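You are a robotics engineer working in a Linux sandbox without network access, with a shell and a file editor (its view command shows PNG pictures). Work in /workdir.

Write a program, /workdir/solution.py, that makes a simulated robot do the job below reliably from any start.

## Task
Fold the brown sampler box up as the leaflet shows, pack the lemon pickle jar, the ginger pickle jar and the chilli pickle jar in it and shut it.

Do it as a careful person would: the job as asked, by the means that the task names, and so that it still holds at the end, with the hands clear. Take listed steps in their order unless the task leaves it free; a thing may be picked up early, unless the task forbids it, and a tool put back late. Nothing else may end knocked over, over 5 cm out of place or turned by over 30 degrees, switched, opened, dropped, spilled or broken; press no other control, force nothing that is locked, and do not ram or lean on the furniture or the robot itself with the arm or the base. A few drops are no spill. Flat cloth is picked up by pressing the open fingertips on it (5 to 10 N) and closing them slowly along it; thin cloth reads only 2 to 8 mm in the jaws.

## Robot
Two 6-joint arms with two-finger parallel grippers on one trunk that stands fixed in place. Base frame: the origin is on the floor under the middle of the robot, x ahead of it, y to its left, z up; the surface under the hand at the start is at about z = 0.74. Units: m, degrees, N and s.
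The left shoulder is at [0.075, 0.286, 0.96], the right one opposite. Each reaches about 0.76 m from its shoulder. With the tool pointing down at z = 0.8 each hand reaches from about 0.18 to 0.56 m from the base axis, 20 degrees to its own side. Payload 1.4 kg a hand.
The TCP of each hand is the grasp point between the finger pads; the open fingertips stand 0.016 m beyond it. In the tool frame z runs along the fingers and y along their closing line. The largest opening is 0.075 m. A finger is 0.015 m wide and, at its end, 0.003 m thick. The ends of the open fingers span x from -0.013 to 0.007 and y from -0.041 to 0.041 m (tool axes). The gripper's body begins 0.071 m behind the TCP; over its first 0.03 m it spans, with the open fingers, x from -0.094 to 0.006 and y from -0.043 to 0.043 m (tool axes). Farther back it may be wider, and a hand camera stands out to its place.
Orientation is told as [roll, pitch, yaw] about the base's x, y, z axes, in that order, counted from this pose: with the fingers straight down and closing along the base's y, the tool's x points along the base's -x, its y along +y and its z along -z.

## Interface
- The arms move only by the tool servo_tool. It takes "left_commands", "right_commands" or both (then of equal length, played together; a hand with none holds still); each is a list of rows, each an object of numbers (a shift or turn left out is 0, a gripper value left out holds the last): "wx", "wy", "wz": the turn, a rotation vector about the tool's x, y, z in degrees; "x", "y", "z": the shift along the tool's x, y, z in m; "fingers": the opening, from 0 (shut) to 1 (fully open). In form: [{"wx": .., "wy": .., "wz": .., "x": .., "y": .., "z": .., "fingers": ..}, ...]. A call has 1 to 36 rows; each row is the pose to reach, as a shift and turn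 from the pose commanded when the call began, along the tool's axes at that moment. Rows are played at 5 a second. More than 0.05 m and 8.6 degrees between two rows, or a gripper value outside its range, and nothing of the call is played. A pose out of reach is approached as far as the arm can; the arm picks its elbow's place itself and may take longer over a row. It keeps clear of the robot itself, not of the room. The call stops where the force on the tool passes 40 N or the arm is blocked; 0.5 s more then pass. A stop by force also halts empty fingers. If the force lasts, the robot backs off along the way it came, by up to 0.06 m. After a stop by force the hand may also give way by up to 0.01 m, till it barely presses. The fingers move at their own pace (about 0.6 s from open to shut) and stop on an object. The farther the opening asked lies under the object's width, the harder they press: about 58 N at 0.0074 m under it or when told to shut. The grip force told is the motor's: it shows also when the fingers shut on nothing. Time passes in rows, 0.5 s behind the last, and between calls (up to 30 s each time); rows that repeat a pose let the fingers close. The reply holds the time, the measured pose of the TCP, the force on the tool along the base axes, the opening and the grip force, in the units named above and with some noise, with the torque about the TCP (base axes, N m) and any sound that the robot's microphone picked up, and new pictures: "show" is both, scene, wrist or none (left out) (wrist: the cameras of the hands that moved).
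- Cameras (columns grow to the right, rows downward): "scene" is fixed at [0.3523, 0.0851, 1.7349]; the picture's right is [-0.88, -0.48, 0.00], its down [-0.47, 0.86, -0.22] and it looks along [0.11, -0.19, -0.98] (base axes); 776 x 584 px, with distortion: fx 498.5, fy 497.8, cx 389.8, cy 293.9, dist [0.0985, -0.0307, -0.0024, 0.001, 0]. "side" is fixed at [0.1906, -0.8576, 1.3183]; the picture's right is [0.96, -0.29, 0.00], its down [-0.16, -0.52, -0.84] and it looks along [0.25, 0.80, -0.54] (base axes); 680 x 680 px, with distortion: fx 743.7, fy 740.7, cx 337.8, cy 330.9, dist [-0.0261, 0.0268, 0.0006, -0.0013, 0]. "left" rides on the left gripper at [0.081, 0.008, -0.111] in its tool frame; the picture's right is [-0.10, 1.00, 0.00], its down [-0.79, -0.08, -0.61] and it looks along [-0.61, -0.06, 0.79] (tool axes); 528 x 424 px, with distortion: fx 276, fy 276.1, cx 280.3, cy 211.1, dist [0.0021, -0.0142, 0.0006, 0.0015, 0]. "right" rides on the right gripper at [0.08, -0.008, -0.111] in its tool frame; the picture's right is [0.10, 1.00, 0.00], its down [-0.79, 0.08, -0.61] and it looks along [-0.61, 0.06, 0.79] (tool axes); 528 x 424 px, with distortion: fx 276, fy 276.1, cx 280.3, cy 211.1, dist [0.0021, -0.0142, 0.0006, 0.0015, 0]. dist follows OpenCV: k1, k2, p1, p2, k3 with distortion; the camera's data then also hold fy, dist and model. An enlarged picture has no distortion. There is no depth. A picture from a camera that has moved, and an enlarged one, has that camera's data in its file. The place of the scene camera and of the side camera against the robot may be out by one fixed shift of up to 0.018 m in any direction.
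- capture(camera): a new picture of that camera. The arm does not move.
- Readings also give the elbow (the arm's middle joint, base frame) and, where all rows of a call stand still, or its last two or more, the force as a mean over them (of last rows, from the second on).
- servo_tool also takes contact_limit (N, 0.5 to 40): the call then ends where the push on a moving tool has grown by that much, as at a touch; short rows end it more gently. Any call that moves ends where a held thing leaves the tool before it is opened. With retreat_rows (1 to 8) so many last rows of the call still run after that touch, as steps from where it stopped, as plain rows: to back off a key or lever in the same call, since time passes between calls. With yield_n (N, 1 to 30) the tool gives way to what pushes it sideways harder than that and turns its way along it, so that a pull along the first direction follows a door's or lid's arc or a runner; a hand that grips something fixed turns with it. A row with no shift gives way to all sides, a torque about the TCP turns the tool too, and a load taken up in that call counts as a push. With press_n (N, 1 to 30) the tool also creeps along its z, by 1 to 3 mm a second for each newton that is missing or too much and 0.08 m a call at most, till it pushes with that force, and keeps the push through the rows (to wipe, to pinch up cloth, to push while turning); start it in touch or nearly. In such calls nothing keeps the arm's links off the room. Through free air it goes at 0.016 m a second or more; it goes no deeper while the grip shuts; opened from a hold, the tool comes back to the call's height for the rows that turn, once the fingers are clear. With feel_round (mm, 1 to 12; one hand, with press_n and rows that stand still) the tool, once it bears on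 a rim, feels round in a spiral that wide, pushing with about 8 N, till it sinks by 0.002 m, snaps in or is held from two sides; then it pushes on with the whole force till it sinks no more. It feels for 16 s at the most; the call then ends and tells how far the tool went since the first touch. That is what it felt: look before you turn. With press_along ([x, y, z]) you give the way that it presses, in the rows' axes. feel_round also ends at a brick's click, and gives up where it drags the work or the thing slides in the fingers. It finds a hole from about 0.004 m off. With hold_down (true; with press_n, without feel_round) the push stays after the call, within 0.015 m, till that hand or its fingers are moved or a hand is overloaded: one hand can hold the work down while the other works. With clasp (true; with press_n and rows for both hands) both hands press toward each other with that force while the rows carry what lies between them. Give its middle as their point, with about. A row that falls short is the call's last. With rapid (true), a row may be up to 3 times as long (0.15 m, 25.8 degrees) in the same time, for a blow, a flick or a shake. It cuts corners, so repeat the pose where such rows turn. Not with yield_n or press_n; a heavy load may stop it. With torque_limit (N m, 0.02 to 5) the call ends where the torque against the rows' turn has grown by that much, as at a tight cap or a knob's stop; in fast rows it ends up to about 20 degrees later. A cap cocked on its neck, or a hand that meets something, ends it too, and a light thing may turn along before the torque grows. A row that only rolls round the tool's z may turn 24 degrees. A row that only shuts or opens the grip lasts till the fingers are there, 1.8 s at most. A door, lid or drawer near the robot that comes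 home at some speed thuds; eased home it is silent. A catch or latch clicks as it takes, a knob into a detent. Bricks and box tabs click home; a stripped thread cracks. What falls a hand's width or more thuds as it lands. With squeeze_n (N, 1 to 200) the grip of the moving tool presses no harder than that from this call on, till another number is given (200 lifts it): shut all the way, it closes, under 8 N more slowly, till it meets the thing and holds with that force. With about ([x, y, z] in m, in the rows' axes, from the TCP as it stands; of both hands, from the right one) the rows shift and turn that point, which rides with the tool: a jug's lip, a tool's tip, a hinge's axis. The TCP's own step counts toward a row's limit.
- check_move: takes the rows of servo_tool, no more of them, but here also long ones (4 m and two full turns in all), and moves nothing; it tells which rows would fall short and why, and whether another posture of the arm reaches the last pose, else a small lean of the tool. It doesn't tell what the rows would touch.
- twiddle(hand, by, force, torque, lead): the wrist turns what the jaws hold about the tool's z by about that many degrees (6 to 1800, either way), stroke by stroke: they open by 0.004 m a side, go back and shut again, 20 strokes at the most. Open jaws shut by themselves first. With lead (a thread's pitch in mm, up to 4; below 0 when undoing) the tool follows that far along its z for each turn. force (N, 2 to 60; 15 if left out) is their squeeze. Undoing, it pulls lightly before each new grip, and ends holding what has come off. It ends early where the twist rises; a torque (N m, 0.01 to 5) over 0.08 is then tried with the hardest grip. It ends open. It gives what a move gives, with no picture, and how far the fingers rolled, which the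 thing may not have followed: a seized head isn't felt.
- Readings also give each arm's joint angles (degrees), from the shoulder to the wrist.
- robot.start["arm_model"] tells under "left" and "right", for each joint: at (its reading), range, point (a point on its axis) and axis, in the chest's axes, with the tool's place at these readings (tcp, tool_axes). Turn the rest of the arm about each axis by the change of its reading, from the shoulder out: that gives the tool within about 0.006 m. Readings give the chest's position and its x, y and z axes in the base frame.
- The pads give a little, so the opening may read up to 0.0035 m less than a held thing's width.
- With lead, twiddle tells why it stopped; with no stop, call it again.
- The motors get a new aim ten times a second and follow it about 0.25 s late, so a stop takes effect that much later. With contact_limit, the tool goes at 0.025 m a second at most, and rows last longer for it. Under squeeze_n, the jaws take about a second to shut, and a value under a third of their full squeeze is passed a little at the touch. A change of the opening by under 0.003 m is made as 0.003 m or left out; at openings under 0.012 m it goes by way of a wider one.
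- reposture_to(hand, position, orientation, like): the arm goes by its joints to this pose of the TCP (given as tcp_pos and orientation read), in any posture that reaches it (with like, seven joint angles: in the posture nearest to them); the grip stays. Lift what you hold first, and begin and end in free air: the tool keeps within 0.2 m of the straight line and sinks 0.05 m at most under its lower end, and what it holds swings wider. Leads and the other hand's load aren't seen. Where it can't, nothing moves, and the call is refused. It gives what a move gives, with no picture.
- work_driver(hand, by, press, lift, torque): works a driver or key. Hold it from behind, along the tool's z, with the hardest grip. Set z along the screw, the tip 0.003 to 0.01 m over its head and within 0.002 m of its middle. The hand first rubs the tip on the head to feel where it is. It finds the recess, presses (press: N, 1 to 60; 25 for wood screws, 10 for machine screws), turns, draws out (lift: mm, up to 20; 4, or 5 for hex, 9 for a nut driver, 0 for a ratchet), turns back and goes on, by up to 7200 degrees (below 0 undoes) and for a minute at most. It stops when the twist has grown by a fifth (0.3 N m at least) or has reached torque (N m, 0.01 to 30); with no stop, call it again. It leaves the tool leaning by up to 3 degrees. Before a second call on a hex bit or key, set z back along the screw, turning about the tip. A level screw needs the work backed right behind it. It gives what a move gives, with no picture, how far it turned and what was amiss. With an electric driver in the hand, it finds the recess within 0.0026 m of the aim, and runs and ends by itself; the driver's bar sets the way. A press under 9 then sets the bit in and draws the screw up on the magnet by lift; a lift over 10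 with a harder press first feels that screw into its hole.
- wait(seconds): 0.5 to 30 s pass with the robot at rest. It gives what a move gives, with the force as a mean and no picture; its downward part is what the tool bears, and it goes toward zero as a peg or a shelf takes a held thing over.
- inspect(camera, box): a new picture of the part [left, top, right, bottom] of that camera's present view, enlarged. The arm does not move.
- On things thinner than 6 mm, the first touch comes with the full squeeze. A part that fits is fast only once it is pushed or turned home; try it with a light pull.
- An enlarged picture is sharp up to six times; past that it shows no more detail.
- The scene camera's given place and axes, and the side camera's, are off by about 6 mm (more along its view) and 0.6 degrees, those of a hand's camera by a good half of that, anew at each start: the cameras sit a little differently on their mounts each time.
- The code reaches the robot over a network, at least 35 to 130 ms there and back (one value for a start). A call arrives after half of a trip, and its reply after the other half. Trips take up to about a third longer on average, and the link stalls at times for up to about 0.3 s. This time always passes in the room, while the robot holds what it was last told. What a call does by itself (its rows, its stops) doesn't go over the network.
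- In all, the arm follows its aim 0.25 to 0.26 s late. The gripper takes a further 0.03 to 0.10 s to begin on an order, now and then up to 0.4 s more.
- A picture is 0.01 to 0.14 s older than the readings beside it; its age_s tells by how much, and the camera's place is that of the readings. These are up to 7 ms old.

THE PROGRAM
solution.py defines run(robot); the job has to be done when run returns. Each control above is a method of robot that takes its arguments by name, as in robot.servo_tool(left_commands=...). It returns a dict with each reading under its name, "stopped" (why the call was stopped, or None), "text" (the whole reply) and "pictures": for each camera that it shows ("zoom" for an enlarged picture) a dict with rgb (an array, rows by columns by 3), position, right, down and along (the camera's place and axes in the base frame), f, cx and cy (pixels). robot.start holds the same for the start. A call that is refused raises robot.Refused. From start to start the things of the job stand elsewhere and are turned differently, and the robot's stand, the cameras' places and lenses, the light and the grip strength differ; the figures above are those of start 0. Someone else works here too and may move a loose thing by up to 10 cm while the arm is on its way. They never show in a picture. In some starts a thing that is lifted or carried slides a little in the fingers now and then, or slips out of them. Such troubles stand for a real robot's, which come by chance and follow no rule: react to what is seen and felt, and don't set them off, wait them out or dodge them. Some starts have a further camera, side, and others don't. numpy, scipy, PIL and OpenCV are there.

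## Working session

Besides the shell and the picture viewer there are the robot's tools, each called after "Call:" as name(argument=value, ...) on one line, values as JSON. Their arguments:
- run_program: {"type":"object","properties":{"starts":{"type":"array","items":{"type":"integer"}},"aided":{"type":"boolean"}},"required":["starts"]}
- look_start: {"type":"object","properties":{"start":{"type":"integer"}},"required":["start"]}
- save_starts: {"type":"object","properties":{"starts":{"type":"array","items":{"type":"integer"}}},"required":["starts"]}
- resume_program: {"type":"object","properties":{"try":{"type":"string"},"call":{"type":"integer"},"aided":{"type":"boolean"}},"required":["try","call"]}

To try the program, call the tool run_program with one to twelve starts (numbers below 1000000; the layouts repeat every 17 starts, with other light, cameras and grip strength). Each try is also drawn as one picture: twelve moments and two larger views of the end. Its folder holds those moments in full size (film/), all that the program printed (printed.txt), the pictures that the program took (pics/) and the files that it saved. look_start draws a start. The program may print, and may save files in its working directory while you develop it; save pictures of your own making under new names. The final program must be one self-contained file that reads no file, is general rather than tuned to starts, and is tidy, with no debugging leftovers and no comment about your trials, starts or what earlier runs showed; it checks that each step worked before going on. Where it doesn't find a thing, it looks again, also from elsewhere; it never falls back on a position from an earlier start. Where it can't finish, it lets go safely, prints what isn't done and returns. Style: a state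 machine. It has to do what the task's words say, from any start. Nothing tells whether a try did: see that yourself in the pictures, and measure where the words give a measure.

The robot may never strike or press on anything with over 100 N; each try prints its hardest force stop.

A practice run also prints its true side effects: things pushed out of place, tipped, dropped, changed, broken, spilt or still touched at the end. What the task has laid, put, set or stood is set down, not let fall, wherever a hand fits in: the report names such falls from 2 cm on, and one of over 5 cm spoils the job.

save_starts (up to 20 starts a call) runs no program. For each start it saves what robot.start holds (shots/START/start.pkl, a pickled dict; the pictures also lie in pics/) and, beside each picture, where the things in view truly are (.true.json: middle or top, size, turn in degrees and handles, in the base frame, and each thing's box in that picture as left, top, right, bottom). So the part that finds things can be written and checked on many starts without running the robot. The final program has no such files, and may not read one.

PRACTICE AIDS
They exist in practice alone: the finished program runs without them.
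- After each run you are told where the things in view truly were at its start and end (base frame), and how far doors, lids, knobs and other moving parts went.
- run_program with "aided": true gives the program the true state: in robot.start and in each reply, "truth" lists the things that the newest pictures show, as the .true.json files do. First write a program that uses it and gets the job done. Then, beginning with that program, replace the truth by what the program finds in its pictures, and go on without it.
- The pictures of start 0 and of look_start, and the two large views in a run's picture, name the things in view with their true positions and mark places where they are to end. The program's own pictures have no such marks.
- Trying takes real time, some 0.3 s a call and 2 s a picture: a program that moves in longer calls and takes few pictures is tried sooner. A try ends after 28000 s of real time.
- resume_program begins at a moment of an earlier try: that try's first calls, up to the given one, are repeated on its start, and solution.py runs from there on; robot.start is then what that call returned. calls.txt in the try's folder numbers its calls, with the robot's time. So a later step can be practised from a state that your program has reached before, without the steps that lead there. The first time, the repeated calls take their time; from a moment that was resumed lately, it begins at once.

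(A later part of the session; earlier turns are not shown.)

```bash
cd /workdir && cat src/m2_see.py
```

```text
# ---------------------------------------------------------------- seeing

LIDS = {'lemon': (0.22, 1.3, 0.75), 'ginger': (0.59, 0.82, 0.38), 'chilli': (1.05, 0.18, 0.05)}
LID_HEIGHT = TABLE + 0.0365


class Picture:
    """An undistorted picture with its camera data and the colour features that tell card from the rest."""

    def __init__(self, data):
        rgb = data['rgb']
        self.f, self.centre = data['f'], np.array([data['cx'], data['cy']])
        if 'dist' in data:
            K = np.array([[self.f, 0, data['cx']], [0, data.get('fy', self.f), data['cy']], [0, 0, 1]])
            plain = K.copy()
            plain[1, 1] = self.f
            rgb = cv2.undistort(np.maximum(rgb, 1), K, np.array(data['dist'], float), None, plain)
        self.rgb = rgb
        self.position = np.array(data['position'], float)
        u, _, v = np.linalg.svd(np.stack([data['right'], data['down'], data['along']], 1))
        self.axes = u @ v
        r, g, b = np.log(cv2.GaussianBlur(rgb.astype(np.float32), (0, 0), 0.7) + 6).transpose(2, 0, 1)
        self.warmth, self.redness, self.light = g - b + 0.3 * (r - g), r - g, (r + g) / 2
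        self.hidden = cv2.dilate((rgb.max(2) == 0).astype(np.float32), np.ones((5, 5)))

    def pixels(self, X):
        return X[..., :2] / np.maximum(X[..., 2:], 1e-3) * self.f + self.centre

    def hide(self, corners, margin):
        """Leaves out the part of the picture that a convex body covers; its corners are in the camera's axes."""
        a, b = corners[corners[:, 2] > 0.02][:, None], corners[corners[:, 2] <= 0.02][None]
        if len(a):
            cut = a + (b - a) * (a[..., 2:] - 0.02) / (a[..., 2:] - b[..., 2:])
            uv = self.pixels(np.vstack([a[:, 0], cut.reshape(-1, 3)]))
            hull = cv2.convexHull(np.round(np.clip(uv, -9000, 9000)).astype(np.int32))
            cv2.fillConvexPoly(self.hidden, hull, 1)
            cv2.polylines(self.hidden, [hull], True, 1, 2 * margin + 1)

    def hide_balls(self, centres, radii):
        for X, r in zip(centres, radii):
            if X[2] > r:
                size = r * self.f * np.linalg.norm(X) / X[2] ** 2
                cv2.circle(self.hidden, tuple(np.round(self.pixels(X)).astype(int).tolist()), int(size) + 1, 1, -1)

    def lid_colour(self, jar):
        """How like the colour of this jar's lid each pixel is. Gloss pales a lid, but leaves its hue."""
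        redness, yellowness, true_hue = LIDS[jar]
        r, g, b = cv2.GaussianBlur(self.rgb.astype(np.float32), (0, 0), 0.7).transpose(2, 0, 1)
        hue = (g - b) / np.maximum(r - b, 1)
        away = np.hypot(self.redness - redness, self.warmth - 0.3 * self.redness - yellowness)
        like = ramp(away, 0.55, 0.35) * ramp(r - b, 45, 60) * ramp(np.abs(hue - true_hue), 0.19, 0.14)
        like *= ramp(self.light - cv2.dilate(self.light * (like > 0.5), np.ones((31, 31))), -0.65, -0.45)
        share = cv2.blur(like, (51, 51)) + 1e-4
        lid_hue, lid_chroma, lid_light = (cv2.blur(layer * like, (51, 51)) / share for layer in (hue, r - b, self.light))
        gloss = ramp(np.abs(hue - lid_hue), 0.14, 0.09) * ramp((r - b) / (lid_chroma + 1), 0.35, 0.5) * ramp(self.light - lid_light, 0, 0.1)
        return np.maximum(like, gloss * ramp(share, 0.01, 0.03))

    def sample(self, layer, uv, outside=0):
        uv = uv.astype(np.float32)
        return cv2.remap(layer, uv[..., 0], uv[..., 1], cv2.INTER_LINEAR, None, cv2.BORDER_CONSTANT, outside)

    def cuts(self, uv, normal, reach):
        """Warmth, light and cover along the normals through these points."""
        grid = uv[:, None] + np.arange(-reach - 4, reach + 5)[None, :, None] * normal[:, None]
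        along = (normal[:, ::-1] * [1, -1])[:, None]
        warmth, light = (np.mean([self.sample(layer, grid + k * along) for k in (-3, -1.5, 0, 1.5, 3)], 0)
                         for layer in (self.warmth, self.light))
        return warmth, light, np.maximum(self.sample(self.hidden, grid + 2 * along, 1), self.sample(self.hidden, grid - 2 * along, 1))


def at(cut, k):
    return cut[:, 4 + k:cut.shape[1] - 4 + k]


def drop(cut):
    return (at(cut, -1) + at(cut, -2) - at(cut, 1) - at(cut, 2)) / 2


def ramp(x, low, high):
    return np.clip((x - low) / (high - low), 0, 1)


def thinned(strength):
    peak = cv2.dilate(strength.astype(np.float32), np.ones((1, 5)))
    return strength ** 4 / np.maximum(peak, 1e-3) ** 3 / np.maximum(peak, 1) / 2


def card_edges(picture, uv, normal, tags, reach):
    """How much each offset along the normals looks like an edge of card, and which points are in sight."""
    warmth, light, hidden = picture.cuts(uv, normal, reach)
    inside = warmth[:, :reach + 2][hidden[:, :reach + 2] < 0.1]
    warmth = warmth - (np.percentile(inside, 65) if len(inside) else 0)
    card = ramp(np.abs(at(warmth, -3) + at(warmth, -4)) / 2, 0.2, 0.11)
    rim = np.maximum(drop(warmth) - 0.03, 0) / 0.1 + ramp(drop(light), 0.15, 0.6) * 0.6
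    rim *= 0.3 + 0.7 * np.maximum(ramp(np.minimum(at(warmth, 3), at(warmth, 4)), -0.06, -0.14), ramp(at(light, -3) - at(light, 3), 0.5, 0.8))
    shade = np.abs(drop(light) - (at(light, -4) - at(light, -2) + at(light, 2) - at(light, 4)) * 0.4)
    seen = np.maximum(at(hidden, -3), at(hidden, 3)) < 0.1
    return thinned(np.where(tags[:, 1:], np.maximum(shade - 0.03, 0) / 0.15, rim) * card * seen), seen[:, reach]


def align(edges, A, start, scatter, weight):
    """The whitened state z that best lays the points on their edges, when they move by A @ z pixels."""
    reach = edges.shape[1] // 2
    t, rows = np.arange(-reach, reach + 1), np.arange(len(A))
    Z = np.vstack([start, start + np.random.default_rng(0).normal(size=(1500, len(start))) * scatter])

    def blurred(table, sigma):
        return table @ np.exp(-0.5 * ((t[:, None] - t[None]) / sigma) ** 2)

    def look_up(table, Z):
        k = np.clip((Z - start) @ A.T + reach, 0, 2 * reach - 1e-3)
        i = k.astype(int)
        return table[rows, i] * (1 - k + i) + table[rows, i + 1] * (k - i)

    def cost(mass, Z):
        return 0.5 * (Z ** 2).sum(1) - 2 * np.log(1 + np.minimum(look_up(mass, Z), 1.5) / 0.25) @ weight

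    sigmas = [s for s in (7, 5, 3.5, 2.5) if s < reach / 3] + [1.8, 1.3, 1.3]
    for keep, sigma in zip([40, 40, 20, 20, 10, 10, 10], sigmas):
        mass, moment = blurred(edges, sigma), blurred(edges * t, sigma)
        Z = Z[np.argsort(cost(mass, Z))[:keep if scatter else 1]]
        for _ in range(3):
            m = look_up(mass, Z)
            w = 4 * weight * m / (m + 0.25) / sigma ** 2
            target = look_up(moment, Z) / (m + 1e-6) + A @ start
            H = (A.T * w[:, None]) @ A + np.eye(len(start))
            Z = np.linalg.solve(H, ((w * target) @ A)[..., None])[..., 0]
    best = np.argmin(cost(mass, Z))
    return Z[best], H[best], np.minimum(look_up(mass, Z)[best] * 1.5, 1)


def fit_outline(picture, x0, P, outline, score, guess=None):
    """Updates the state (x0, P) so that a model's outline lies on the picture's edges.

    outline(x) gives a function from the state to points in the camera's axes, the ways along and
    across the edge at each point, their weights and their tags; score rates offsets across the edges."""
    values, vectors = np.linalg.eigh(P)
    L = vectors[:, values > 1e-13] * np.sqrt(values[values > 1e-13])
    z = np.zeros(L.shape[1]) if guess is None else np.linalg.lstsq(L, guess - x0, rcond=None)[0]
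    for limit, scatter in ((48, 1.0), (20, 0.3), (7, 0.0)):
        x = x0 + L @ z
        points, along, across, weight, tags = outline(x)
        X = points(x)
        uv = picture.pixels(X)
        keep = (X[:, 2] > 0.03) & (uv > 0).all(1) & (uv < picture.rgb.shape[1::-1]).all(1)
        if keep.sum() < 12:
            return None
        uv, tags = uv[keep], tags[keep]
        along, across = (picture.pixels(X + d / 1000)[keep] - uv for d in (along, across))
        normal = unit(along)[:, ::-1] * [1, -1]
        normal *= np.sign((normal * across).sum(1) + 1e-9)[:, None]
        moved = np.array([picture.pixels(points(x + d)[keep]) - uv for d in np.eye(len(x)) * 1e-5])
        A = (moved * normal).sum(2).T / 1e-5 @ L
        reach = int(np.clip(3 * np.percentile(np.linalg.norm(A, axis=1), 95) + 4, 7, limit))
        edges, seen = score(picture, uv, normal, tags, reach)
        weight = weight[keep] * np.minimum(1, np.linalg.norm(along, axis=1) * 0.8)
        z, H, support = align(edges, A, z, scatter, weight)
    return dict(x=x0 + L @ z, P=L @ np.linalg.inv(H) @ L.T, surprise=z @ z,
                tags=tags[seen], support=support[seen], weight=weight[seen], uv=uv[seen])


def hand_pieces(opening):
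    """Corners of the two fingers and the body, in the tool's axes, from the point between the fingertips."""
    finger = np.array([(7, 0, 1), (-14, 0, 1), (7, 4, 1), (7, 25, -58), (7, 27, -78), (7, 0, -88), (-84, 0, -78), (-84, 14, -88)])
    finger = finger + [0, opening / 2, 0]
    body = np.array(list(itertools.product((-94, 14), (-60, 60), (-80, -200))))
    return finger / 1000, finger * [1, -1, 1] / 1000, body / 1000


def finger_outline():
    """Points on the outline of the open fingers as their own camera sees it, with the ways along and across."""
    corners = np.array([(5, 58, -51), (5, 51.6, -36), (5, 45.8, -21), (7, 40.5, 0),
                        (7, 39.2, 0), (-14.4, 39.2, -3), (-24.3, 39.2, -16), (-38.1, 39.2, -38)])
    ways = [(0, 1, 0)] * 3 + [(0, 0, 1)] + [(0, -1, 0)] * 3
    rows = np.array([(a + (b - a) * (k + 0.5) / n, unit(b - a), way)
                     for a, b, n, way in zip(corners, corners[1:], (5, 5, 7, 1, 0, 6, 6), ways) for k in range(n)])
    return np.vstack([rows, rows * [1, -1, 1]]).transpose(1, 0, 2)


def finger_edges(picture, uv, normal, tags, reach):
    light = picture.cuts(uv, normal, reach)[1]
    return thinned(np.maximum(-drop(light) - 0.05, 0) / 0.25 * ramp(at(light, -3), 4.5, 4.1)), np.ones(len(uv), bool)


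def fit_mount(picture, position, axes):
    """The camera's true place and axes on its hand, from where its picture shows the open fingers."""
    X, along, across = finger_outline()

    def outline(_):
        return (lambda x: (X / 1000 - position - x[:3]) @ turn(x[3:]) @ axes,
                along @ axes, across @ axes, np.full(len(X), 0.5), np.arange(len(X)))

    fit = fit_outline(picture, np.zeros(6), np.diag([0.003] * 3 + [0.3 * RAD] * 3) ** 2, outline, finger_edges)
    return position + fit['x'][:3], turn(fit['x'][3:]) @ axes, fit['support'].mean()


def box_outline(edges, place):
    """The outline function of the box, where place(x) gives its crease angles and its pose in the camera."""
    def outline(x):
        angles, R, t = place(x)
        panel, flat, along, across, backed = edges.visible(angles, -R.T @ t * 1000)

        def points(x):
            angles, R, t = place(x)
            Rs, ts = unfold(angles)
            return (np.einsum('nij,nj->ni', Rs[panel], flat) + ts[panel]) @ R.T / 1000 + t

        return points, along @ R.T, across @ R.T, np.where(backed, 0.08, 0.2), np.stack([panel, backed], 1)
    return outline


def spot_lid(picture, eye, jar):
    """The middle of a jar's lid and how well its patch of colour fits, or None. eye is the camera's frame."""
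    mask = cv2.morphologyEx((picture.lid_colour(jar) > 0.5).astype(np.uint8), cv2.MORPH_CLOSE, np.ones((3, 3)))
    rim = np.array([(22 * cs(a)[0], 22 * cs(a)[1], z) for a in range(0, 360, 15) for z in (-3.5, 3.5)]) / 1000
    best = None
    for contour in cv2.findContours(mask, cv2.RETR_EXTERNAL, cv2.CHAIN_APPROX_NONE)[0]:
        hull = cv2.convexHull(contour).astype(np.float32)
        m = cv2.moments(hull)
        if m['m00'] < 40:
            continue
        ray = eye.axes @ np.r_[(np.array([m['m10'], m['m01']]) / m['m00'] - picture.centre) / picture.f, 1]
        place = eye.origin + ray * (LID_HEIGHT - eye.origin[2]) / min(ray[2], -0.05)
        if place[0] - place[1] < 0.15 or np.linalg.norm(place[:2] - (0.5, 0)) > 0.45:
            continue
        model = cv2.convexHull(picture.pixels(eye.local(place + rim) / 1000).astype(np.float32))
        common = cv2.intersectConvexConvex(hull, model)[0]
        fit = common / (m['m00'] + cv2.contourArea(model) - common) * (cv2.contourArea(contour) / m['m00']) ** 0.5
        if fit > (best[1] if best else 0.5):
            best = place, fit
    return best


def spot_box(picture, eye, surface, centre, headings):
    """The likeliest places and headings of a box with these surface points, by its brown shape in a picture."""
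    cell = 0.005
    ticks = np.arange(-120, 121) * cell
    grid = np.stack(np.meshgrid(centre[0] + ticks, centre[1] + ticks, TABLE), -1)[:, :, 0]
    uv = picture.pixels(eye.local(grid) / 1000)
    seen = 1 - picture.sample(picture.hidden, uv, 1)
    warmth, redness, light = (picture.sample(layer, uv) for layer in (picture.warmth, picture.redness, picture.light))
    near = (seen > 0.5) & (np.linalg.norm(grid[..., :2] - centre[:2], axis=2) < 0.3)
    table, bright = np.percentile(warmth[near], 15), np.percentile(light[near], 60)
    card = ramp(warmth - table, 0.17, 0.27) * ramp(redness, 0.5, 0.4) * ramp(light - bright, -1.0, -0.7)
    found = []
    for heading in headings:
        X = lying(*centre[:2], heading).point(surface)
        X = eye.origin + (X - eye.origin) * (TABLE - eye.origin[2]) / (X[:, 2:] - eye.origin[2])
        ij = np.clip(np.round((X[:, :2] - centre[:2]) / cell).astype(int) + 80, 0, 160)
        shape = np.zeros((161, 161), np.uint8)
        shape[ij[:, 1], ij[:, 0]] = 1
        shape = cv2.morphologyEx(shape, cv2.MORPH_CLOSE, np.ones((3, 3)))
        template = 2.0 * shape - cv2.dilate(shape, np.ones((11, 11)))
        score = cv2.filter2D((2 * card - 1) * seen, -1, template, borderType=cv2.BORDER_CONSTANT) * (near | (seen <= 0.5))
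        best = np.unravel_index(np.argmax(score), score.shape)
        found.append((score[best], *grid[best][:2], heading))
    return [place[1:] for place in sorted(found, reverse=True)[:4]]
```

```bash
cd /workdir && cat src/m3_rig.py
```

```text
# ---------------------------------------------------------------- where things are

class Trouble(Exception):
    """A step did not work."""


def require(condition, problem):
    if not condition:
        raise Trouble(problem)


def error_modes(chain, q):
    """How the fingertips' true pose departs from the read one, per standard deviation of each cause."""
    tip, R, points, axes = chain.forward(q)
    J = chain.jacobian(q)[2] * RAD
    shift, swing = np.vstack([np.eye(3), np.zeros((3, 3))]) / 1000, np.vstack([np.zeros((3, 3)), np.eye(3)]) * RAD
    load = np.cross(axes, tip - R[:, 2] * 0.12 - points)[:, 2] * 9.81
    base = swing - np.vstack([skew(tip - points[0]), np.zeros((3, 3))]) * RAD
    return np.hstack([shift * 6.3, base * 0.65, J[:, 3:] * 1.9, shift @ frame(axes[5], axes[4]), swing @ R * 0.3,
                      J * load * [0.06, 0.06, 0.06, 0.8, 0.8, 0.8], shift * 1.5, swing * 0.35])


class Tracker:
    """A Kalman filter over the box's pose and creases, the errors of the arms and the fixed camera, and the jars."""
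    SOURCE = {'scene': slice(20, 26), 'left': slice(26, 53), 'right': slice(53, 80)}
    JAR = {jar: 80 + 2 * i for i, jar in enumerate(LIDS)}

    def __init__(self):
        self.x = np.zeros(86)
        self.x[:3] = 0.4, -0.1, TABLE
        self.P = np.diag(np.r_[0.02, 0.02, 0.001, 0.002, 0.002, 0.06, np.full(14, 0.005), np.ones(66)] ** 2)
        self.posture = dict.fromkeys(HANDS, np.zeros(6))
        self.outline = Outline()

    @staticmethod
    def placed(x):
        return Frame(x[:3], turn([x[3], x[4], 0]) @ turn([0, 0, x[5]]))

    @property
    def state(self):
        return self.x.copy(), self.P.copy()

    @state.setter
    def state(self, state):
        self.x, self.P = state[0].copy(), state[1].copy()

    @property
    def box(self):
        return self.placed(self.x.copy())

    @box.setter
    def box(self, box):
        self.x[:3], self.x[3:5] = box.origin, rotvec(box.axes @ rot(UP, -self.heading))[:2]

    @property
    def heading(self):
        return self.x[5] / RAD

    def angle(self, name):
        return self.x[5 + NAMES.index(name)] / RAD

    def panel(self, name, box=None, **creases):
        """The frame in which a panel has its coordinates of the flat blank; the box may be given another frame or other angles."""
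        angles, box = [creases.get(crease, self.angle(crease)) * RAD for crease in NAMES[1:]], box or self.box
        R, t = (part[NAMES.index(name)] for part in unfold(angles))
        return Frame(box.point(t), box.axes @ R)

    def surface(self):
        return self.outline.surface(self.x[6:20])

    def reset(self, i, value, spread):
        self.P[i], self.P[:, i] = 0, 0
        self.x[i], self.P[i, i] = value, spread ** 2

    def expect(self, name, angle, spread):
        self.reset(5 + NAMES.index(name), angle * RAD, spread * RAD)

    def put(self, x, y, heading, spread):
        for i, value, scale in ((0, x, 0.001), (1, y, 0.001), (5, heading * RAD, 0.25 * RAD)):
            self.reset(i, value, spread * scale)

    def loosen(self, spread, **creases):
        """Allows for the box having slid by about this many millimetres."""
        self.P[[0, 1, 5], [0, 1, 5]] += (spread * np.array([0.001, 0.001, 0.25 * RAD])) ** 2
        for name, angle in creases.items():
            self.P[5 + NAMES.index(name), 5 + NAMES.index(name)] += (angle * RAD) ** 2

    def kept(self, hand, q):
        """The share of the arm's local error at the last look that still holds in this posture."""
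        return math.exp(-np.sum((q - self.posture[hand]) ** 2))

    def error(self, hand, chain, q):
        return error_modes(chain, q) @ (self.x[self.SOURCE[hand]] * np.r_[np.ones(21), np.full(6, self.kept(hand, q))])

    def arrive(self, hand, q):
        local, kept = np.arange(self.SOURCE[hand].stop - 6, self.SOURCE[hand].stop), 0.9 * self.kept(hand, q)
        self.x[local] *= kept
        self.P[local] *= kept
        self.P[:, local] *= kept
        self.P[local, local] += 1 - kept ** 2
        self.posture[hand] = q

    def observe(self, view):
        """Updates the state from a view, if the box's edges are found in it; gives the fit or None."""
        bent = np.flatnonzero(np.abs(self.x[6:20]) > 0.1) + 6
        self.P[bent, bent] += (1.0 * RAD) ** 2
        M = np.zeros((26, len(self.x)))
        M[:20, :20], M[20:, self.SOURCE[view.camera]] = np.eye(20), view.modes

        def place(y):
            box, eye = self.placed(y), view.eye(y[20:])
            return y[6:20], eye.axes.T @ box.axes, eye.local(box.origin) / 1000

        y, S = M @ self.x, M @ self.P @ M.T
        fit = fit_outline(view.picture, y, S, box_outline(self.outline, place), card_edges)
        if fit is None or fit['weight'].sum() < 3:
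            return None
        fit['score'] = (fit['support'] - 0.4) @ fit['weight']
        fit['weight'] *= np.where(fit['tags'][:, 1], 0.25, 1)
        fit['quality'] = np.average(fit['support'], weights=fit['weight'])
        if fit['quality'] < 0.5:
            return None
        gain = np.linalg.solve(S + np.eye(26) * 1e-13, M @ self.P).T
        self.x = self.x + gain @ (fit['x'] - y)
        self.P = self.P + gain @ (fit['P'] - S) @ gain.T
        self.P = (self.P + self.P.T) / 2
        return fit

    def jar(self, jar):
        return np.r_[self.x[self.JAR[jar]:][:2], TABLE]

    def put_jar(self, jar, place, spread):
        for k in (0, 1):
            self.reset(self.JAR[jar] + k, place[k], spread / 1000)

    def sight(self, view, jar):
        """Updates the state from where a view shows a jar's lid; tells whether it does."""
        found = spot_lid(view.picture, self.eye(view), jar)
        if found is None:
            return False
        seen, i = self.eye(view).local(found[0]), self.JAR[jar]

        def miss(x):
            X = view.eye(view.modes @ x[self.SOURCE[view.camera]]).local((x[i], x[i + 1], LID_HEIGHT))
            return X[:2] * seen[2] / X[2] - seen[:2]

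        for moved in (np.linalg.norm(found[0][:2] - self.x[i:i + 2]) > 0.15, True):
            if moved:
                self.put_jar(jar, found[0], 100)
            error = miss(self.x)
            H = np.array([miss(self.x + d) - error for d in np.eye(len(self.x)) * 1e-5]).T / 1e-5
            S = H @ self.P @ H.T + np.eye(2) * (1.2 + 25 * max(0.88 - found[1], 0)) ** 2
            if error @ np.linalg.solve(S, error) < 14:
                break
        gain = np.linalg.solve(S, H @ self.P).T
        self.x, self.P = self.x - gain @ error, self.P - gain @ S @ gain.T
        return True

    def eye(self, view):
        return view.eye(view.modes @ self.x[self.SOURCE[view.camera]])


class View(collections.namedtuple('View', 'camera picture carrier mount modes')):
    """A picture with the read pose of what carries its camera, the mount on that, and the modes of its error."""

    def eye(self, error):
        R = turn(error[3:]) @ self.carrier.axes
        return Frame(self.carrier.origin + error[:3] + R @ self.mount[0], R @ self.mount[1])


# ---------------------------------------------------------------- the robot

CHEST = np.array([[-0.1, -0.43, 0.80], [0.15, 0.43, 0.89]])


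def hand_balls(opening):
    """Balls that cover a hand, in the tool's axes from between the fingertips: x, y, z and radius."""
    finger = [(x, y + opening / 2, z, r) for x, y, z, r in (
        (2, 2, -5, 5), (-9, 2, -5, 5), (1, 4, -16, 6), (-17, 3, -16, 6), (0, 6, -29, 8), (-28, 4, -29, 7),
        (-3, 9, -45, 11), (-40, 5, -44, 9), (-6, 12, -65, 15), (-56, 6, -61, 11), (-74, 6, -77, 12))]
    finger += [(-15, 26, -100, 24), (-72, 22, -100, 22)]
    middle = [(-35, 0, -110, 28), (0, 0, -135, 36), (0, 0, -175, 45), (50, 0, -140, 12), (90, 0, -138, 20)]
    return np.array(finger + [(x, -y, z, r) for x, y, z, r in finger] + middle) / 1000


class Arm:
    """One arm: its kinematics, its camera's mount, its last readings and the pose last commanded."""
    STIFFNESS = np.array([250, 400, 350, 11, 12, 10.0])

    def __init__(self, name, start, tracker):
        self.name, self.tracker = name, tracker
        self.chain = Chain(start['arm_model'][name], np.array(start['chest position']))
        self.read(start)
        self.command, self.opening = self.reading, self.width
        picture, (tip, R) = Picture(start['pictures'][name]), self.reading
        self.nominal = R.T @ (picture.position - tip), R.T @ picture.axes
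        self.mount = fit_mount(picture, *self.nominal)

    def read(self, reply):
        def value(key):
            return np.array(reply[f'{self.name}_{key}'])
        R = Rotation.from_euler('xyz', value('orientation'), degrees=True).as_matrix() @ DOWN
        self.reading = value('tcp_pos') + R[:, 2] * TIP, R
        self.q = value('joint angles')[Chain.JOINTS] * RAD
        self.width, self.grip, self.force = float(value('width')) * 1000, float(value('grip_force')), value('ft_force')

    @property
    def pose(self):
        """Where the fingertips truly are."""
        return self.true_pose(self.q, *self.reading)

    def true_pose(self, q, tip, R):
        error = self.tracker.error(self.name, self.chain, q)
        return Aim(tip + error[:3], turn(error[3:]) @ R)

    def radial(self, point):
        return bearing(point - self.chain.points[0])

    def solve(self, aim, q=None):
        """Posture and margin to the limits for an aim, and the pose to command so that the soft joints give its force."""
        q = self.chain.inverse(aim.tip, aim.R, q)[0]
        error = self.tracker.error(self.name, self.chain, q)
        tip, R = aim.tip - error[:3], turn(-error[3:]) @ aim.R
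        q, margin = self.chain.inverse(tip, R, q)
        if aim.force is not None:
            free_tip, free_R, J = self.chain.jacobian(q)
            lever = np.zeros(3) if aim.at is None else aim.at - aim.tip
            bent = q + J.T @ np.r_[aim.force, np.cross(lever, aim.force)] / self.STIFFNESS
            bent_tip, bent_R = self.chain.forward(bent)[:2]
            tip, R, margin = tip + bent_tip - free_tip, bent_R @ free_R.T @ R, min(margin, self.chain.margin(bent))
        return q, margin, (tip, R)

    def balls(self, Q, opening):
        """Centres and radii of balls that cover the hand and the arm, for a stack of postures."""
        tip, R, points, _ = self.chain.forward(Q)
        hand, k = hand_balls(opening), np.linspace(0, 1, 5)[:, None]
        links = [points[:, None, a] * (1 - k) + points[:, None, a + 1] * k for a in (2, 3)]
        centres = np.concatenate([tip[:, None] + hand[:, :3] @ R.transpose(0, 2, 1)] + links, 1)
        return centres, np.r_[hand[:, 3], np.full(5, 0.05), np.full(5, 0.045)]


class Rig:
    """Moves the arms through aims and takes pictures."""

    def __init__(self, robot, tracker):
        self.robot, self.tracker, self.heard = robot, tracker, ''
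        self.arms = {name: Arm(name, robot.start, tracker) for name in HANDS}
        self.scene = {key: value for key, value in robot.start['pictures']['scene'].items() if key != 'rgb'}
        self.scene_size = robot.start['pictures']['scene']['rgb'].shape[1::-1]

    def rows(self, ways, pace):
        """Evenly spaced commands for each hand, with the hands' aims kept in step."""
        rows = {name: [] for name in ways}
        last = {name: (self.arms[name].command, self.arms[name].q) for name in ways}
        for i in range(max(map(len, ways.values()))):
            legs = {}
            for name, aims in ways.items():
                aim, (begin, q) = aims[min(i, len(aims) - 1)], last[name]
                if aim.tip is not None:
                    q, margin, end = self.arms[name].solve(aim, q)
                    require(margin > -3, 'a pose is out of reach')
                    last[name] = end, q
                end = last[name][0]
                legs[name] = begin, end[0] - begin[0], rotvec(begin[1].T @ end[1]), aim.opening
            n = math.ceil(max(max(np.linalg.norm(d) / 0.04, np.linalg.norm(w) / (8.4 * RAD), 0.01) for _, d, w, _ in legs.values()) / pace)
            for name, ((tip, R), d, w, opening) in legs.items():
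                rows[name] += [(tip + d * k / n, R @ turn(w * k / n), opening) for k in range(1, n + 1)]
        return rows

    def move(self, ways, pace=1.0, holding=False, **options):
        """Plays the aims of one hand or both. Unless a hand is holding a jar, card that leaves the jaws ends nothing."""
        rows = self.rows(ways, pace)
        while any(rows.values()):
            commands = {}
            for name, poses in rows.items():
                tip0, R0 = self.arms[name].command
                commands[name + '_commands'] = [
                    dict(zip(('x', 'y', 'z', 'wx', 'wy', 'wz'), np.r_[R0.T @ (tip - tip0 - (R - R0)[:, 2] * TIP), rotvec(R0.T @ R) / RAD].tolist()),
                         **({} if opening is None else {'fingers': float(np.clip(opening / 75, 0, 1))}))
                    for tip, R, opening in poses[:36]]
            reply = self.take(self.robot.servo_tool(**commands, **options))
            row = re.search(r'stopped in row (\d+)', reply['text'])
            missed = any(float(far) > 0.008 or float(askew) > 4 for far, askew in re.findall(r'short by ([\d.]+) m and ([\d.]+)', reply['text']))
            done, short = int(row.group(1)) if row else 36, reply['stopped'] or missed
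            for name, poses in rows.items():
                arm, played = self.arms[name], poses[:done]
                arm.command = arm.reading if short or 'now the measured one' in reply['text'] else played[-1][:2]
                arm.opening = next((row[2] for row in reversed(played) if row[2] is not None), arm.opening)
            if short:
                require('held thing left' in reply['text'] and not holding, reply['stopped'] or 'a pose is out of reach')
                rows = {name: self.bridge(self.arms[name].command, poses[min(done, len(poses) - 1):]) for name, poses in rows.items()}
            else:
                rows = {name: poses[36:] for name, poses in rows.items()}

    @staticmethod
    def bridge(begin, poses):
        """The remaining commands, led into from where a stop left the hand."""
        (tip, R), (end_tip, end_R, opening) = begin, poses[0]
        return [(tip + (end_tip - tip) * k, R @ turn(rotvec(R.T @ end_R) * k), opening) for k in (1 / 3, 2 / 3)] + poses

    def take(self, reply):
        for arm in self.arms.values():
            arm.read(reply)
        self.heard += reply['text']
        return reply

    def wait(self, seconds):
        self.take(self.robot.wait(seconds=seconds))

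    def view(self, camera, centre=None, half=0.3):
        """A new view, with the robot masked out; the fixed camera's may be enlarged round a point."""
        if centre is None or camera in HANDS:
            reply = self.robot.capture(camera=camera)
        else:
            X = np.array([self.scene[key] for key in ('right', 'down', 'along')]) @ (centre - self.scene['position'])
            uv, reach = X[:2] / X[2] * self.scene['f'] + [self.scene['cx'], self.scene['cy']], half * self.scene['f'] / X[2]
            window = np.r_[np.maximum(uv - reach, 0), np.minimum(uv + reach, self.scene_size)].astype(int).tolist()
            reply = self.robot.inspect(camera=camera, box=window)
        self.heard += reply['text']
        picture = Picture(reply['pictures'].get('zoom') or reply['pictures'][camera])
        if camera in HANDS:
            arm = self.arms[camera]
            if arm.width > 74 and arm.mount[2] < 0.9:
                arm.mount = max(arm.mount, fit_mount(picture, *arm.nominal), key=lambda mount: mount[2])
            self.tracker.arrive(camera, arm.q)
            R = picture.axes @ arm.nominal[1].T
            view = View(camera, picture, Frame(picture.position - R @ arm.nominal[0], R), arm.mount, error_modes(arm.chain, arm.q))
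            for piece in hand_pieces(arm.width):
                picture.hide((piece - arm.mount[0]) @ arm.mount[1], 1)
        else:
            view = View(camera, picture, Frame(picture.position, picture.axes), (np.zeros(3), np.eye(3)),
                        np.diag([0.008] * 3 + [0.6 * RAD] * 3))
        eye = self.tracker.eye(view)
        picture.hide(eye.local(np.array(list(itertools.product(*CHEST.T)))) / 1000, 3)
        for name, arm in self.arms.items():
            if name != camera:
                centres, radii = arm.balls(arm.q[None], arm.width)
                picture.hide_balls(eye.local(centres[0]) / 1000, radii + 0.012)
        return view


class Planner:
    """Finds ways for an arm that keep clear of the room, the box, the jars and the other arm."""

    def __init__(self, rig, hand, jars, depth, opening, load=0):
        self.depth = depth
        self.arm, self.opening, self.load, self.jars = rig.arms[hand], opening, load, np.reshape(list(jars), (-1, 3))
        other = rig.arms[HANDS[1 - HANDS.index(hand)]]
        centres, radii = other.balls(other.q[None], other.width)
        self.other = centres[0, radii > 0.0105], radii[radii > 0.0105] + 0.012
        self.card = cKDTree(rig.tracker.box.point(rig.tracker.surface()))

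    def gaps(self, Q):
        """For each posture, the least gap to each kind of obstacle."""
        C, r = self.arm.balls(Q, self.opening)
        if self.load:
            tip, R = self.arm.chain.forward(Q)[:2]
            C, r = np.concatenate([C, (tip - R[:, :, 2] * 0.01)[:, None]], 1), np.r_[r, self.load]
        x, y, z = C.transpose(2, 0, 1)
        jar = np.hypot(np.maximum(np.linalg.norm(C[..., None, :2] - self.jars[:, :2], axis=-1) - 0.022, 0),
                       np.maximum(z - TABLE - 0.04, 0)[..., None]).min(2, initial=1)
        gaps = dict(table=z - TABLE, wall=(self.depth + 0.07 - x - y) * 0.71, jar=jar,
                    leaflet=np.maximum((0.71 + z - TABLE - x + y) * 0.58, (x + y - 0.6) * 0.71),
                    chest=np.linalg.norm(C - np.clip(C, *CHEST), axis=-1) - 0.25 * r,
                    card=np.minimum(self.card.query(C, distance_upper_bound=0.09)[0], 0.09) - HALF / 1000,
                    arm=(np.linalg.norm(C[:, :, None] - self.other[0], axis=-1) - self.other[1]).min(2))
        return {kind: (gap - r).min(1) for kind, gap in gaps.items()}

    def rate(self, aims, ignore=()):
        """The least gap in millimetres along these aims, or less than any gap where one is out of reach."""
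        Q, q = [], None
        for aim in aims:
            q, margin, _ = self.arm.solve(aim, q)
            if margin < 1 or q[2] < 14 * RAD:
                return -1000
            Q.append(q)
        return min(gap.min() for kind, gap in self.gaps(np.array(Q)).items() if kind not in ignore) * 1000

    def route(self, goal):
        """Postures from the present one to the goal, and how badly they cut into the wanted gaps."""
        chain, rng = self.arm.chain, np.random.default_rng(0)
        ends = np.array([self.arm.q, goal])
        end_tips, end_gaps = chain.forward(ends)[0], self.gaps(ends)

        def dense(vias, degrees):
            knots = [ends[0], *vias, ends[1]]
            return np.vstack([np.linspace(a, b, int(np.abs(b - a).max() / (degrees * RAD)) + 2)[1:] for a, b in zip(knots, knots[1:])])

        def cost(vias):
            Q = dense(vias, 2.5)
            travelled = np.linalg.norm(chain.forward(Q)[0][:, None] - end_tips, axis=2)
            short = sum(np.maximum(np.minimum(0.03, (end_gaps[kind] + 0.25 * travelled).min(1)) - 0.003 - gap, 0).sum()
                        for kind, gap in self.gaps(Q).items())
            return short * 3000 + len(Q), short

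        low, high = np.maximum(chain.limits[:, 0] + 0.05, [-3, -3, 0.3, -3, 0.25, -3]), chain.limits[:, 1] - [0.05, 0.05, 0.1, 0.05, 0.25, 0.05]
        vias, best = [], cost([])
        for k in range(500 if best[1] > 0 else 0):
            fresh = k < 100 or not len(vias)
            around = np.linspace(*ends, 5)[1:4] if fresh else vias
            trial = around + rng.normal(size=(3, 6)) * (0.08 if fresh else rng.choice([0.03, 0.12]))
            trial = np.clip(trial + rng.normal(size=6) * (0.35 if fresh else 0.04), low, high)
            if (result := cost(trial)) < best:
                vias, best = trial, result
            if k > 160 and best[1] < 0.001:
                break
        return dense(vias, 6), best[1]
```

```bash
cd /workdir && cat src/m4_hands.py
```

```text
# ---------------------------------------------------------------- moves and looks that all steps share

REST = {'left': Aim(np.array([0.27, 0.27, 0.95]), facing(0)), 'right': Aim(np.array([0.27, -0.42, 0.95]), facing(0))}
SHUT = Aim(opening=0)

# How a jar is moved: by which hand, at which pitch, and how far the hand is swung round at the jar and at its new place.
Move = collections.namedtuple('Move', 'hand pitch swing place last_swing')


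def raised(aim, millimetres, opening=None):
    return Aim(aim.tip + UP * millimetres / 1000, aim.R, aim.opening if opening is None else opening)


def withdrawn(aim, millimetres, opening=None):
    return Aim(aim.tip - aim.R[:, 2] * millimetres / 1000, aim.R, aim.opening if opening is None else opening)


class Hands:
    """What the two hands can do with the box, and what they know of it."""

    def __init__(self, robot):
        self.tracker = Tracker()
        self.rig = Rig(robot, self.tracker)
        self.arms = self.rig.arms
        self.found, self.done, self.pinching = set(), set(), set()
        self.depth, self.pinch_radius = 0.70, 20

    def go(self, hand, aims, **options):
        self.rig.move({hand: aims}, **options)

    def planner(self, hand, opening, without=None, load=0):
        return Planner(self.rig, hand, [self.tracker.jar(jar) for jar in LIDS if jar in self.found - {without}], self.depth, opening, load)

    def travel(self, hand, goal):
        """Goes to an aim by a way that keeps clear of everything."""
        arm = self.arms[hand]
        q, margin, _ = arm.solve(goal)
        require(margin > 0, 'a pose is out of reach')
        opening = arm.width if goal.opening is None else goal.opening
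        postures, cut = self.planner(hand, max(opening, arm.width)).route(q)
        require(cut < 0.15, f'the {hand} hand finds no free way')
        aims = [arm.true_pose(q, *arm.chain.forward(q)[:2])._replace(opening=goal.opening) for q in postures[:-1]]
        self.go(hand, aims + [goal], squeeze_n=200)

    def rest(self, hand):
        if np.linalg.norm(self.arms[hand].pose.tip - REST[hand].tip) > 0.04:
            self.travel(hand, REST[hand])

    def view(self, camera):
        return self.rig.view(camera, self.tracker.box.point((-60, 0, 30)))

    def search(self, headings):
        """Finds the box anew in the fixed camera's picture."""
        view, tracker = self.rig.view('scene'), self.tracker
        before, found = tracker.state, []
        for place in spot_box(view.picture, tracker.eye(view), tracker.surface(), tracker.box.origin, headings):
            tracker.put(*place, 10)
            found.append(self.explain([view], 0, None, [None]))
            tracker.state = before
        state = max(found, key=lambda fit: fit[0])[2]
        require(state, 'the box is not to be seen')
        tracker.state = state

    def explain(self, views, slide, crease, guesses):
        """The best fit to these views, if the box has slid by about this much: score, support and state."""
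        tracker, before, best = self.tracker, self.tracker.state, (0, 0, None)
        for guess in guesses:
            tracker.loosen(slide)
            if crease:
                tracker.expect(crease, guess, 10)
            fits = [fit for view in views if (fit := tracker.observe(view))]
            score = sum(fit['score'] for fit in fits)
            if score > best[0]:
                best = score, min(fit['quality'] for fit in fits), tracker.state
            tracker.state = before
        return best

    def locate(self, *cameras, crease=None, guesses=(None,)):
        """Looks at the box with these cameras, and searches for it if they do not show it where it was."""
        views = [self.view(camera) for camera in cameras]
        score, quality, state = self.explain(views, 0, crease, guesses)
        if quality < 0.66:
            slid = self.explain(views, 15, crease, guesses)
            if slid[0] > 1.3 * score + 0.5 and slid[1] > 0.6:
                state = slid[2]
        if state is None:
            self.search(self.tracker.heading + np.arange(-40, 41, 5))
            state = self.explain(views, 0, crease, guesses)[2]
        require(state, 'the box is not to be seen')
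        self.tracker.state = state

    def measure(self, crease, guesses, *cameras):
        """The angle of a crease that has been worked: of these guesses, the one that leads to the best fit."""
        self.locate(*cameras, crease=crease, guesses=guesses)
        return self.tracker.angle(crease)

    def approach(self, hand, goal, *cameras):
        """Goes to goal() and looks, until that place holds still."""
        for _ in range(3):
            aim = goal()
            self.travel(hand, aim)
            self.locate(*cameras, hand)
            if np.linalg.norm(goal().tip - aim.tip) < 0.015:
                return
        raise Trouble('the box does not stay where it was seen')

    def pinch(self, hand, aim, thinnest, thickest, what):
        self.go(hand, [aim._replace(opening=0)] * 4, squeeze_n=200)
        if self.arms[hand].grip < 30:
            self.go(hand, [SHUT])
        require(thinnest < self.arms[hand].width < thickest, f'{what} is not in the jaws')

    def squeeze(self, hand, newtons):
        """Shuts the jaws with a limited force, until they have come to rest."""
        arm = self.arms[hand]
        for _ in range(5):
            before = arm.width
            self.go(hand, [SHUT], squeeze_n=newtons)
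            if arm.grip > 0.75 * newtons and abs(arm.width - before) < 2 or arm.width < 1:
                break

    def hold_down(self, hand, u, v, pitch):
        """Pins the blank to the table with the shut fingertips."""
        def aim():
            tip = self.tracker.box.point((u, v, 3))
            return Aim(tip, facing(self.arms[hand].radial(tip), pitch), 0)

        self.approach(hand, lambda: raised(aim(), 60))
        self.go(hand, [raised(aim(), z) for z in (25, 12, 6, 2)] + [aim()._replace(force=-UP * n) for n in (6, 12, 18)])

    def lift_off(self, hand):
        self.go(hand, [raised(self.arms[hand].pose, z) for z in (10, 70)])

    def side(self, s, u=0):
        return self.tracker.box.crease((u, s * 81.5, HALF), (0, s, 0), (-1, 0, 0))

    def front(self, v=0):
        return self.tracker.box.crease((86.5, v, HALF), (1, 0, 0), ALONG)

    def on_far_wall(self, angle, opening, radius=20, force=None):
        return self.side(-1, -42).astride(angle, opening, radius, 24, force)

    def press_far_wall(self, angle, newtons):
        """Keeps the pinched far wall at an angle and the tray pressed on the table."""
        self.go('right', [self.on_far_wall(angle, 0, self.pinch_radius, -UP * newtons)], pace=0.3)
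        self.tracker.expect('far wall', angle, 2)

    def on_roll(self, v, z, opening, pitch):
        return self.front(v).jaws((-3.5, 0, z - HALF), 90, opening, pitch)

    def take_far_wall(self):
        if 'right' not in self.pinching:
            self.approach('right', lambda: self.on_far_wall(self.tracker.angle('far wall'), 40, 90))
            aim = self.on_far_wall(self.tracker.angle('far wall'), 40)
            self.go('right', [aim])
            self.pinch('right', aim, 1, 4.5, 'the far wall')
            self.pinching.add('right')
            self.pinch_radius = np.linalg.norm(self.side(-1).local(self.arms['right'].pose.tip)[::2])

    def take_front_wall(self):
        if 'left' not in self.pinching:
            self.approach('left', lambda: self.on_roll(10, 85, 40, 35))
            self.go('left', [self.on_roll(10, 12, 40, 35)])
            self.pinch('left', self.on_roll(10, 12, 0, 35), 7.5, 12, 'the front wall')
            self.pinching.add('left')

    def let_go(self, hand):
        """Opens the jaws off the wall that they pinch and draws them back."""
        if hand in self.pinching:
            pose = self.arms[hand].pose._replace(opening=28)
            self.go(hand, [pose] * 3 + [withdrawn(pose, 25), raised(withdrawn(pose, 25), 50)], squeeze_n=200)
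            self.pinching.discard(hand)
            self.tracker.loosen(2)

    def grip_on_box(self, hand):
        """A function that gives the hand's aim for a frame of the box that it holds."""
        box, grip = self.tracker.box, self.arms[hand].pose
        return lambda to: Aim(to.point(box.local(grip.tip)), to.axes @ box.axes.T @ grip.R)

    def way_to(self, place):
        return np.linspace((*self.tracker.box.origin[:2], self.tracker.heading), place, 7)

    def carry(self, hand, place):
        """Slides the box, which the hand has pinched, to another place."""
        aim_for, places = self.grip_on_box(hand), self.way_to(place)
        if np.abs((places[-1] - places[0]) / (0.005, 0.005, 2)).max() > 1:
            aims = [raised(aim_for(lying(*at)), 2) for at in places]
            self.go(hand, aims + [raised(aims[-1], -2)], pace=0.5)
            self.tracker.put(*place, 4)
            self.locate('scene', hand)

    # ---- jars

    def see_jars(self, camera):
        view = self.rig.view(camera)
        self.tracker.observe(view)
        seen = {jar for jar in LIDS if self.tracker.sight(view, jar)}
        self.found |= seen
        return seen

    def look_out(self, hand, place):
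        """Brings the hand's camera to where it has this place in view, and tells the jars that it sees."""
        arm = self.arms[hand]
        azimuth, distance = arm.radial(place), np.linalg.norm((place - arm.chain.points[0])[:2])
        tip = place + UP * 0.11 - rot(UP, azimuth)[:, 0] * max(distance - 0.57, 0.01)
        self.travel(hand, Aim(tip, facing(azimuth, np.clip((distance - 0.38) * 160, 10, 30)), 75))
        return self.see_jars(hand)

    def find_jars(self, wanted):
        missing = set(wanted) - self.see_jars('scene')
        for hand, x, y in (('left', 0.55, 0.1), ('right', 0.58, -0.08), ('left', 0.42, -0.05), ('right', 0.4, -0.3)):
            if missing:
                missing -= self.look_out(hand, np.array([x, y, TABLE]))
                self.rest(hand)
        require(not missing, 'not to be seen: the jar of ' + ' and '.join(sorted(missing)))
        self.depth = max([self.depth] + [self.tracker.jar(jar)[:2].sum() - 0.02 for jar in wanted])

    def jar_aim(self, hand, place, pitch, swing, opening=68):
        """The fingertips astride a jar; the flatter the hand, the higher, so that its camera clears the table."""
        c, s = cs(pitch)
        azimuth = self.arms[hand].radial(place) + swing
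        height, beyond = np.clip(23 + 90 * s - 138 * c, 11, 34), np.interp(pitch, (20, 45, 55, 62), (2, 6, 0, -5))
        return Aim(place + rot(UP, azimuth) @ (beyond, 0, height) / 1000, facing(azimuth, pitch), opening)

    def grasps(self, jar):
        """Ways to take a jar, the best first: merit, hand, pitch and swing."""
        place, options = self.tracker.jar(jar), []
        for hand in HANDS:
            planner = self.planner(hand, 68, jar)
            for pitch, swing in itertools.product((22, 30, 38, 45, 50, 55, 59, 62), (0, 25, -25)):
                aim = self.jar_aim(hand, place, pitch, swing)
                room = planner.rate([self.above(aim), aim], ignore=('table', 'arm'))
                if room > -5:
                    options.append((min(room, 12) - 0.3 * pitch - 0.1 * abs(swing) + 3 * (hand == 'left'), hand, pitch, swing))
        return sorted(options, reverse=True)

    @staticmethod
    def above(aim):
        return raised(withdrawn(aim, 30), 55 - 30 * -aim.R[2, 2])

    def plan_move(self, jar, targets):
        """The best way to bring a jar to one of the targets (places, with the hand's azimuth there or None)."""
        for _, hand, pitch, swing in self.grasps(jar):
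            planner = self.planner(hand, 56, jar)
            for place, azimuth in targets:
                if np.linalg.norm((place - self.arms[hand].chain.points[0])[:2]) < 0.51 + pitch / 250:
                    for to in (0, 25, -25) if azimuth is None else (azimuth - self.arms[hand].radial(place),):
                        aim = self.jar_aim(hand, place, pitch, to)
                        if planner.rate([aim, raised(aim, 66)], ignore=('table', 'wall', 'arm')) > 1:
                            return Move(hand, pitch, swing, place, to)
        return None

    def pick(self, jar, move):
        """Grips a jar as planned; tells whether it did, which it does not if the jar turns out to stand elsewhere."""
        hand, place = move.hand, self.tracker.jar(jar)
        self.rest(HANDS[1 - HANDS.index(hand)])
        require(jar in self.look_out(hand, place), f'the {jar} jar is not where it was seen')
        if np.linalg.norm(self.tracker.jar(jar) - place) > 0.02:
            return False
        place = self.tracker.jar(jar)
        self.travel(hand, self.above(self.jar_aim(hand, place, move.pitch, move.swing, 75)))
        self.see_jars(hand)
        if np.linalg.norm(self.tracker.jar(jar) - place) > 0.015:
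            return False
        aim = self.jar_aim(hand, self.tracker.jar(jar), move.pitch, move.swing)
        self.go(hand, [self.above(aim), withdrawn(aim, 15), aim], pace=0.5)
        self.pinch(hand, aim, 38, 47, f'the {jar} jar')
        return True

    def set_down(self, jar, move):
        """Carries a gripped jar upright, no higher than it must, and stands it at the planned place."""
        def between(k, height):
            swing = move.swing + (move.last_swing - move.swing) * k
            return raised(self.jar_aim(hand, begin + (move.place - begin) * k, move.pitch, swing, 0), height)

        hand, begin, shares = move.hand, self.tracker.jar(jar), np.linspace(0, 1, 12)
        planner = self.planner(hand, 46, jar, 0.024)
        height = next((h for h in (18, 52) if planner.rate([between(k, h) for k in shares], ignore=('table', 'wall')) > 6), 66)
        self.go(hand, [between(k, height) for k in shares[[0, 3, 5, 8, 11]]] + [between(1, z) for z in (12, 5, 1, -1, -1)], pace=0.6, holding=True)
        require(self.arms[hand].width > 38, f'the {jar} jar slipped out of the jaws')
        self.tracker.put_jar(jar, move.place, 4)
        aim = between(1, 0)._replace(opening=54)
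        self.go(hand, [aim] * 3 + [raised(aim, 25), raised(withdrawn(aim, 15), 70)])

    def shift_jar(self, jar, keep_clear):
        """Stands a jar at the nearest free place within easy reach that keeps clear of these points."""
        begin, others = self.tracker.jar(jar), [self.tracker.jar(other) for other in LIDS if other != jar]
        spots = [np.array([(a + b) / 2, (a - b) / 2, TABLE]) for a in np.arange(self.depth, 0.5, -0.02) for b in np.arange(0.33, 0.68, 0.02)]
        spots = [spot for spot in spots if keep_clear.query(spot[:2])[0] > 0.038 and np.linalg.norm(spot - others, axis=1).min() > 0.052
                 and min(np.linalg.norm((spot - arm.chain.points[0])[:2]) for arm in self.arms.values()) < 0.645]
        spots.sort(key=lambda spot: np.linalg.norm(spot - begin) + 8 * max(0.075 - np.linalg.norm(spot - others, axis=1).min(), 0))
        move = self.plan_move(jar, [(spot, None) for spot in spots[:30]])
        require(move, f'there is no way to move the {jar} jar')
        if self.pick(jar, move):
            self.set_down(jar, move)
            self.see_jars(move.hand)
```

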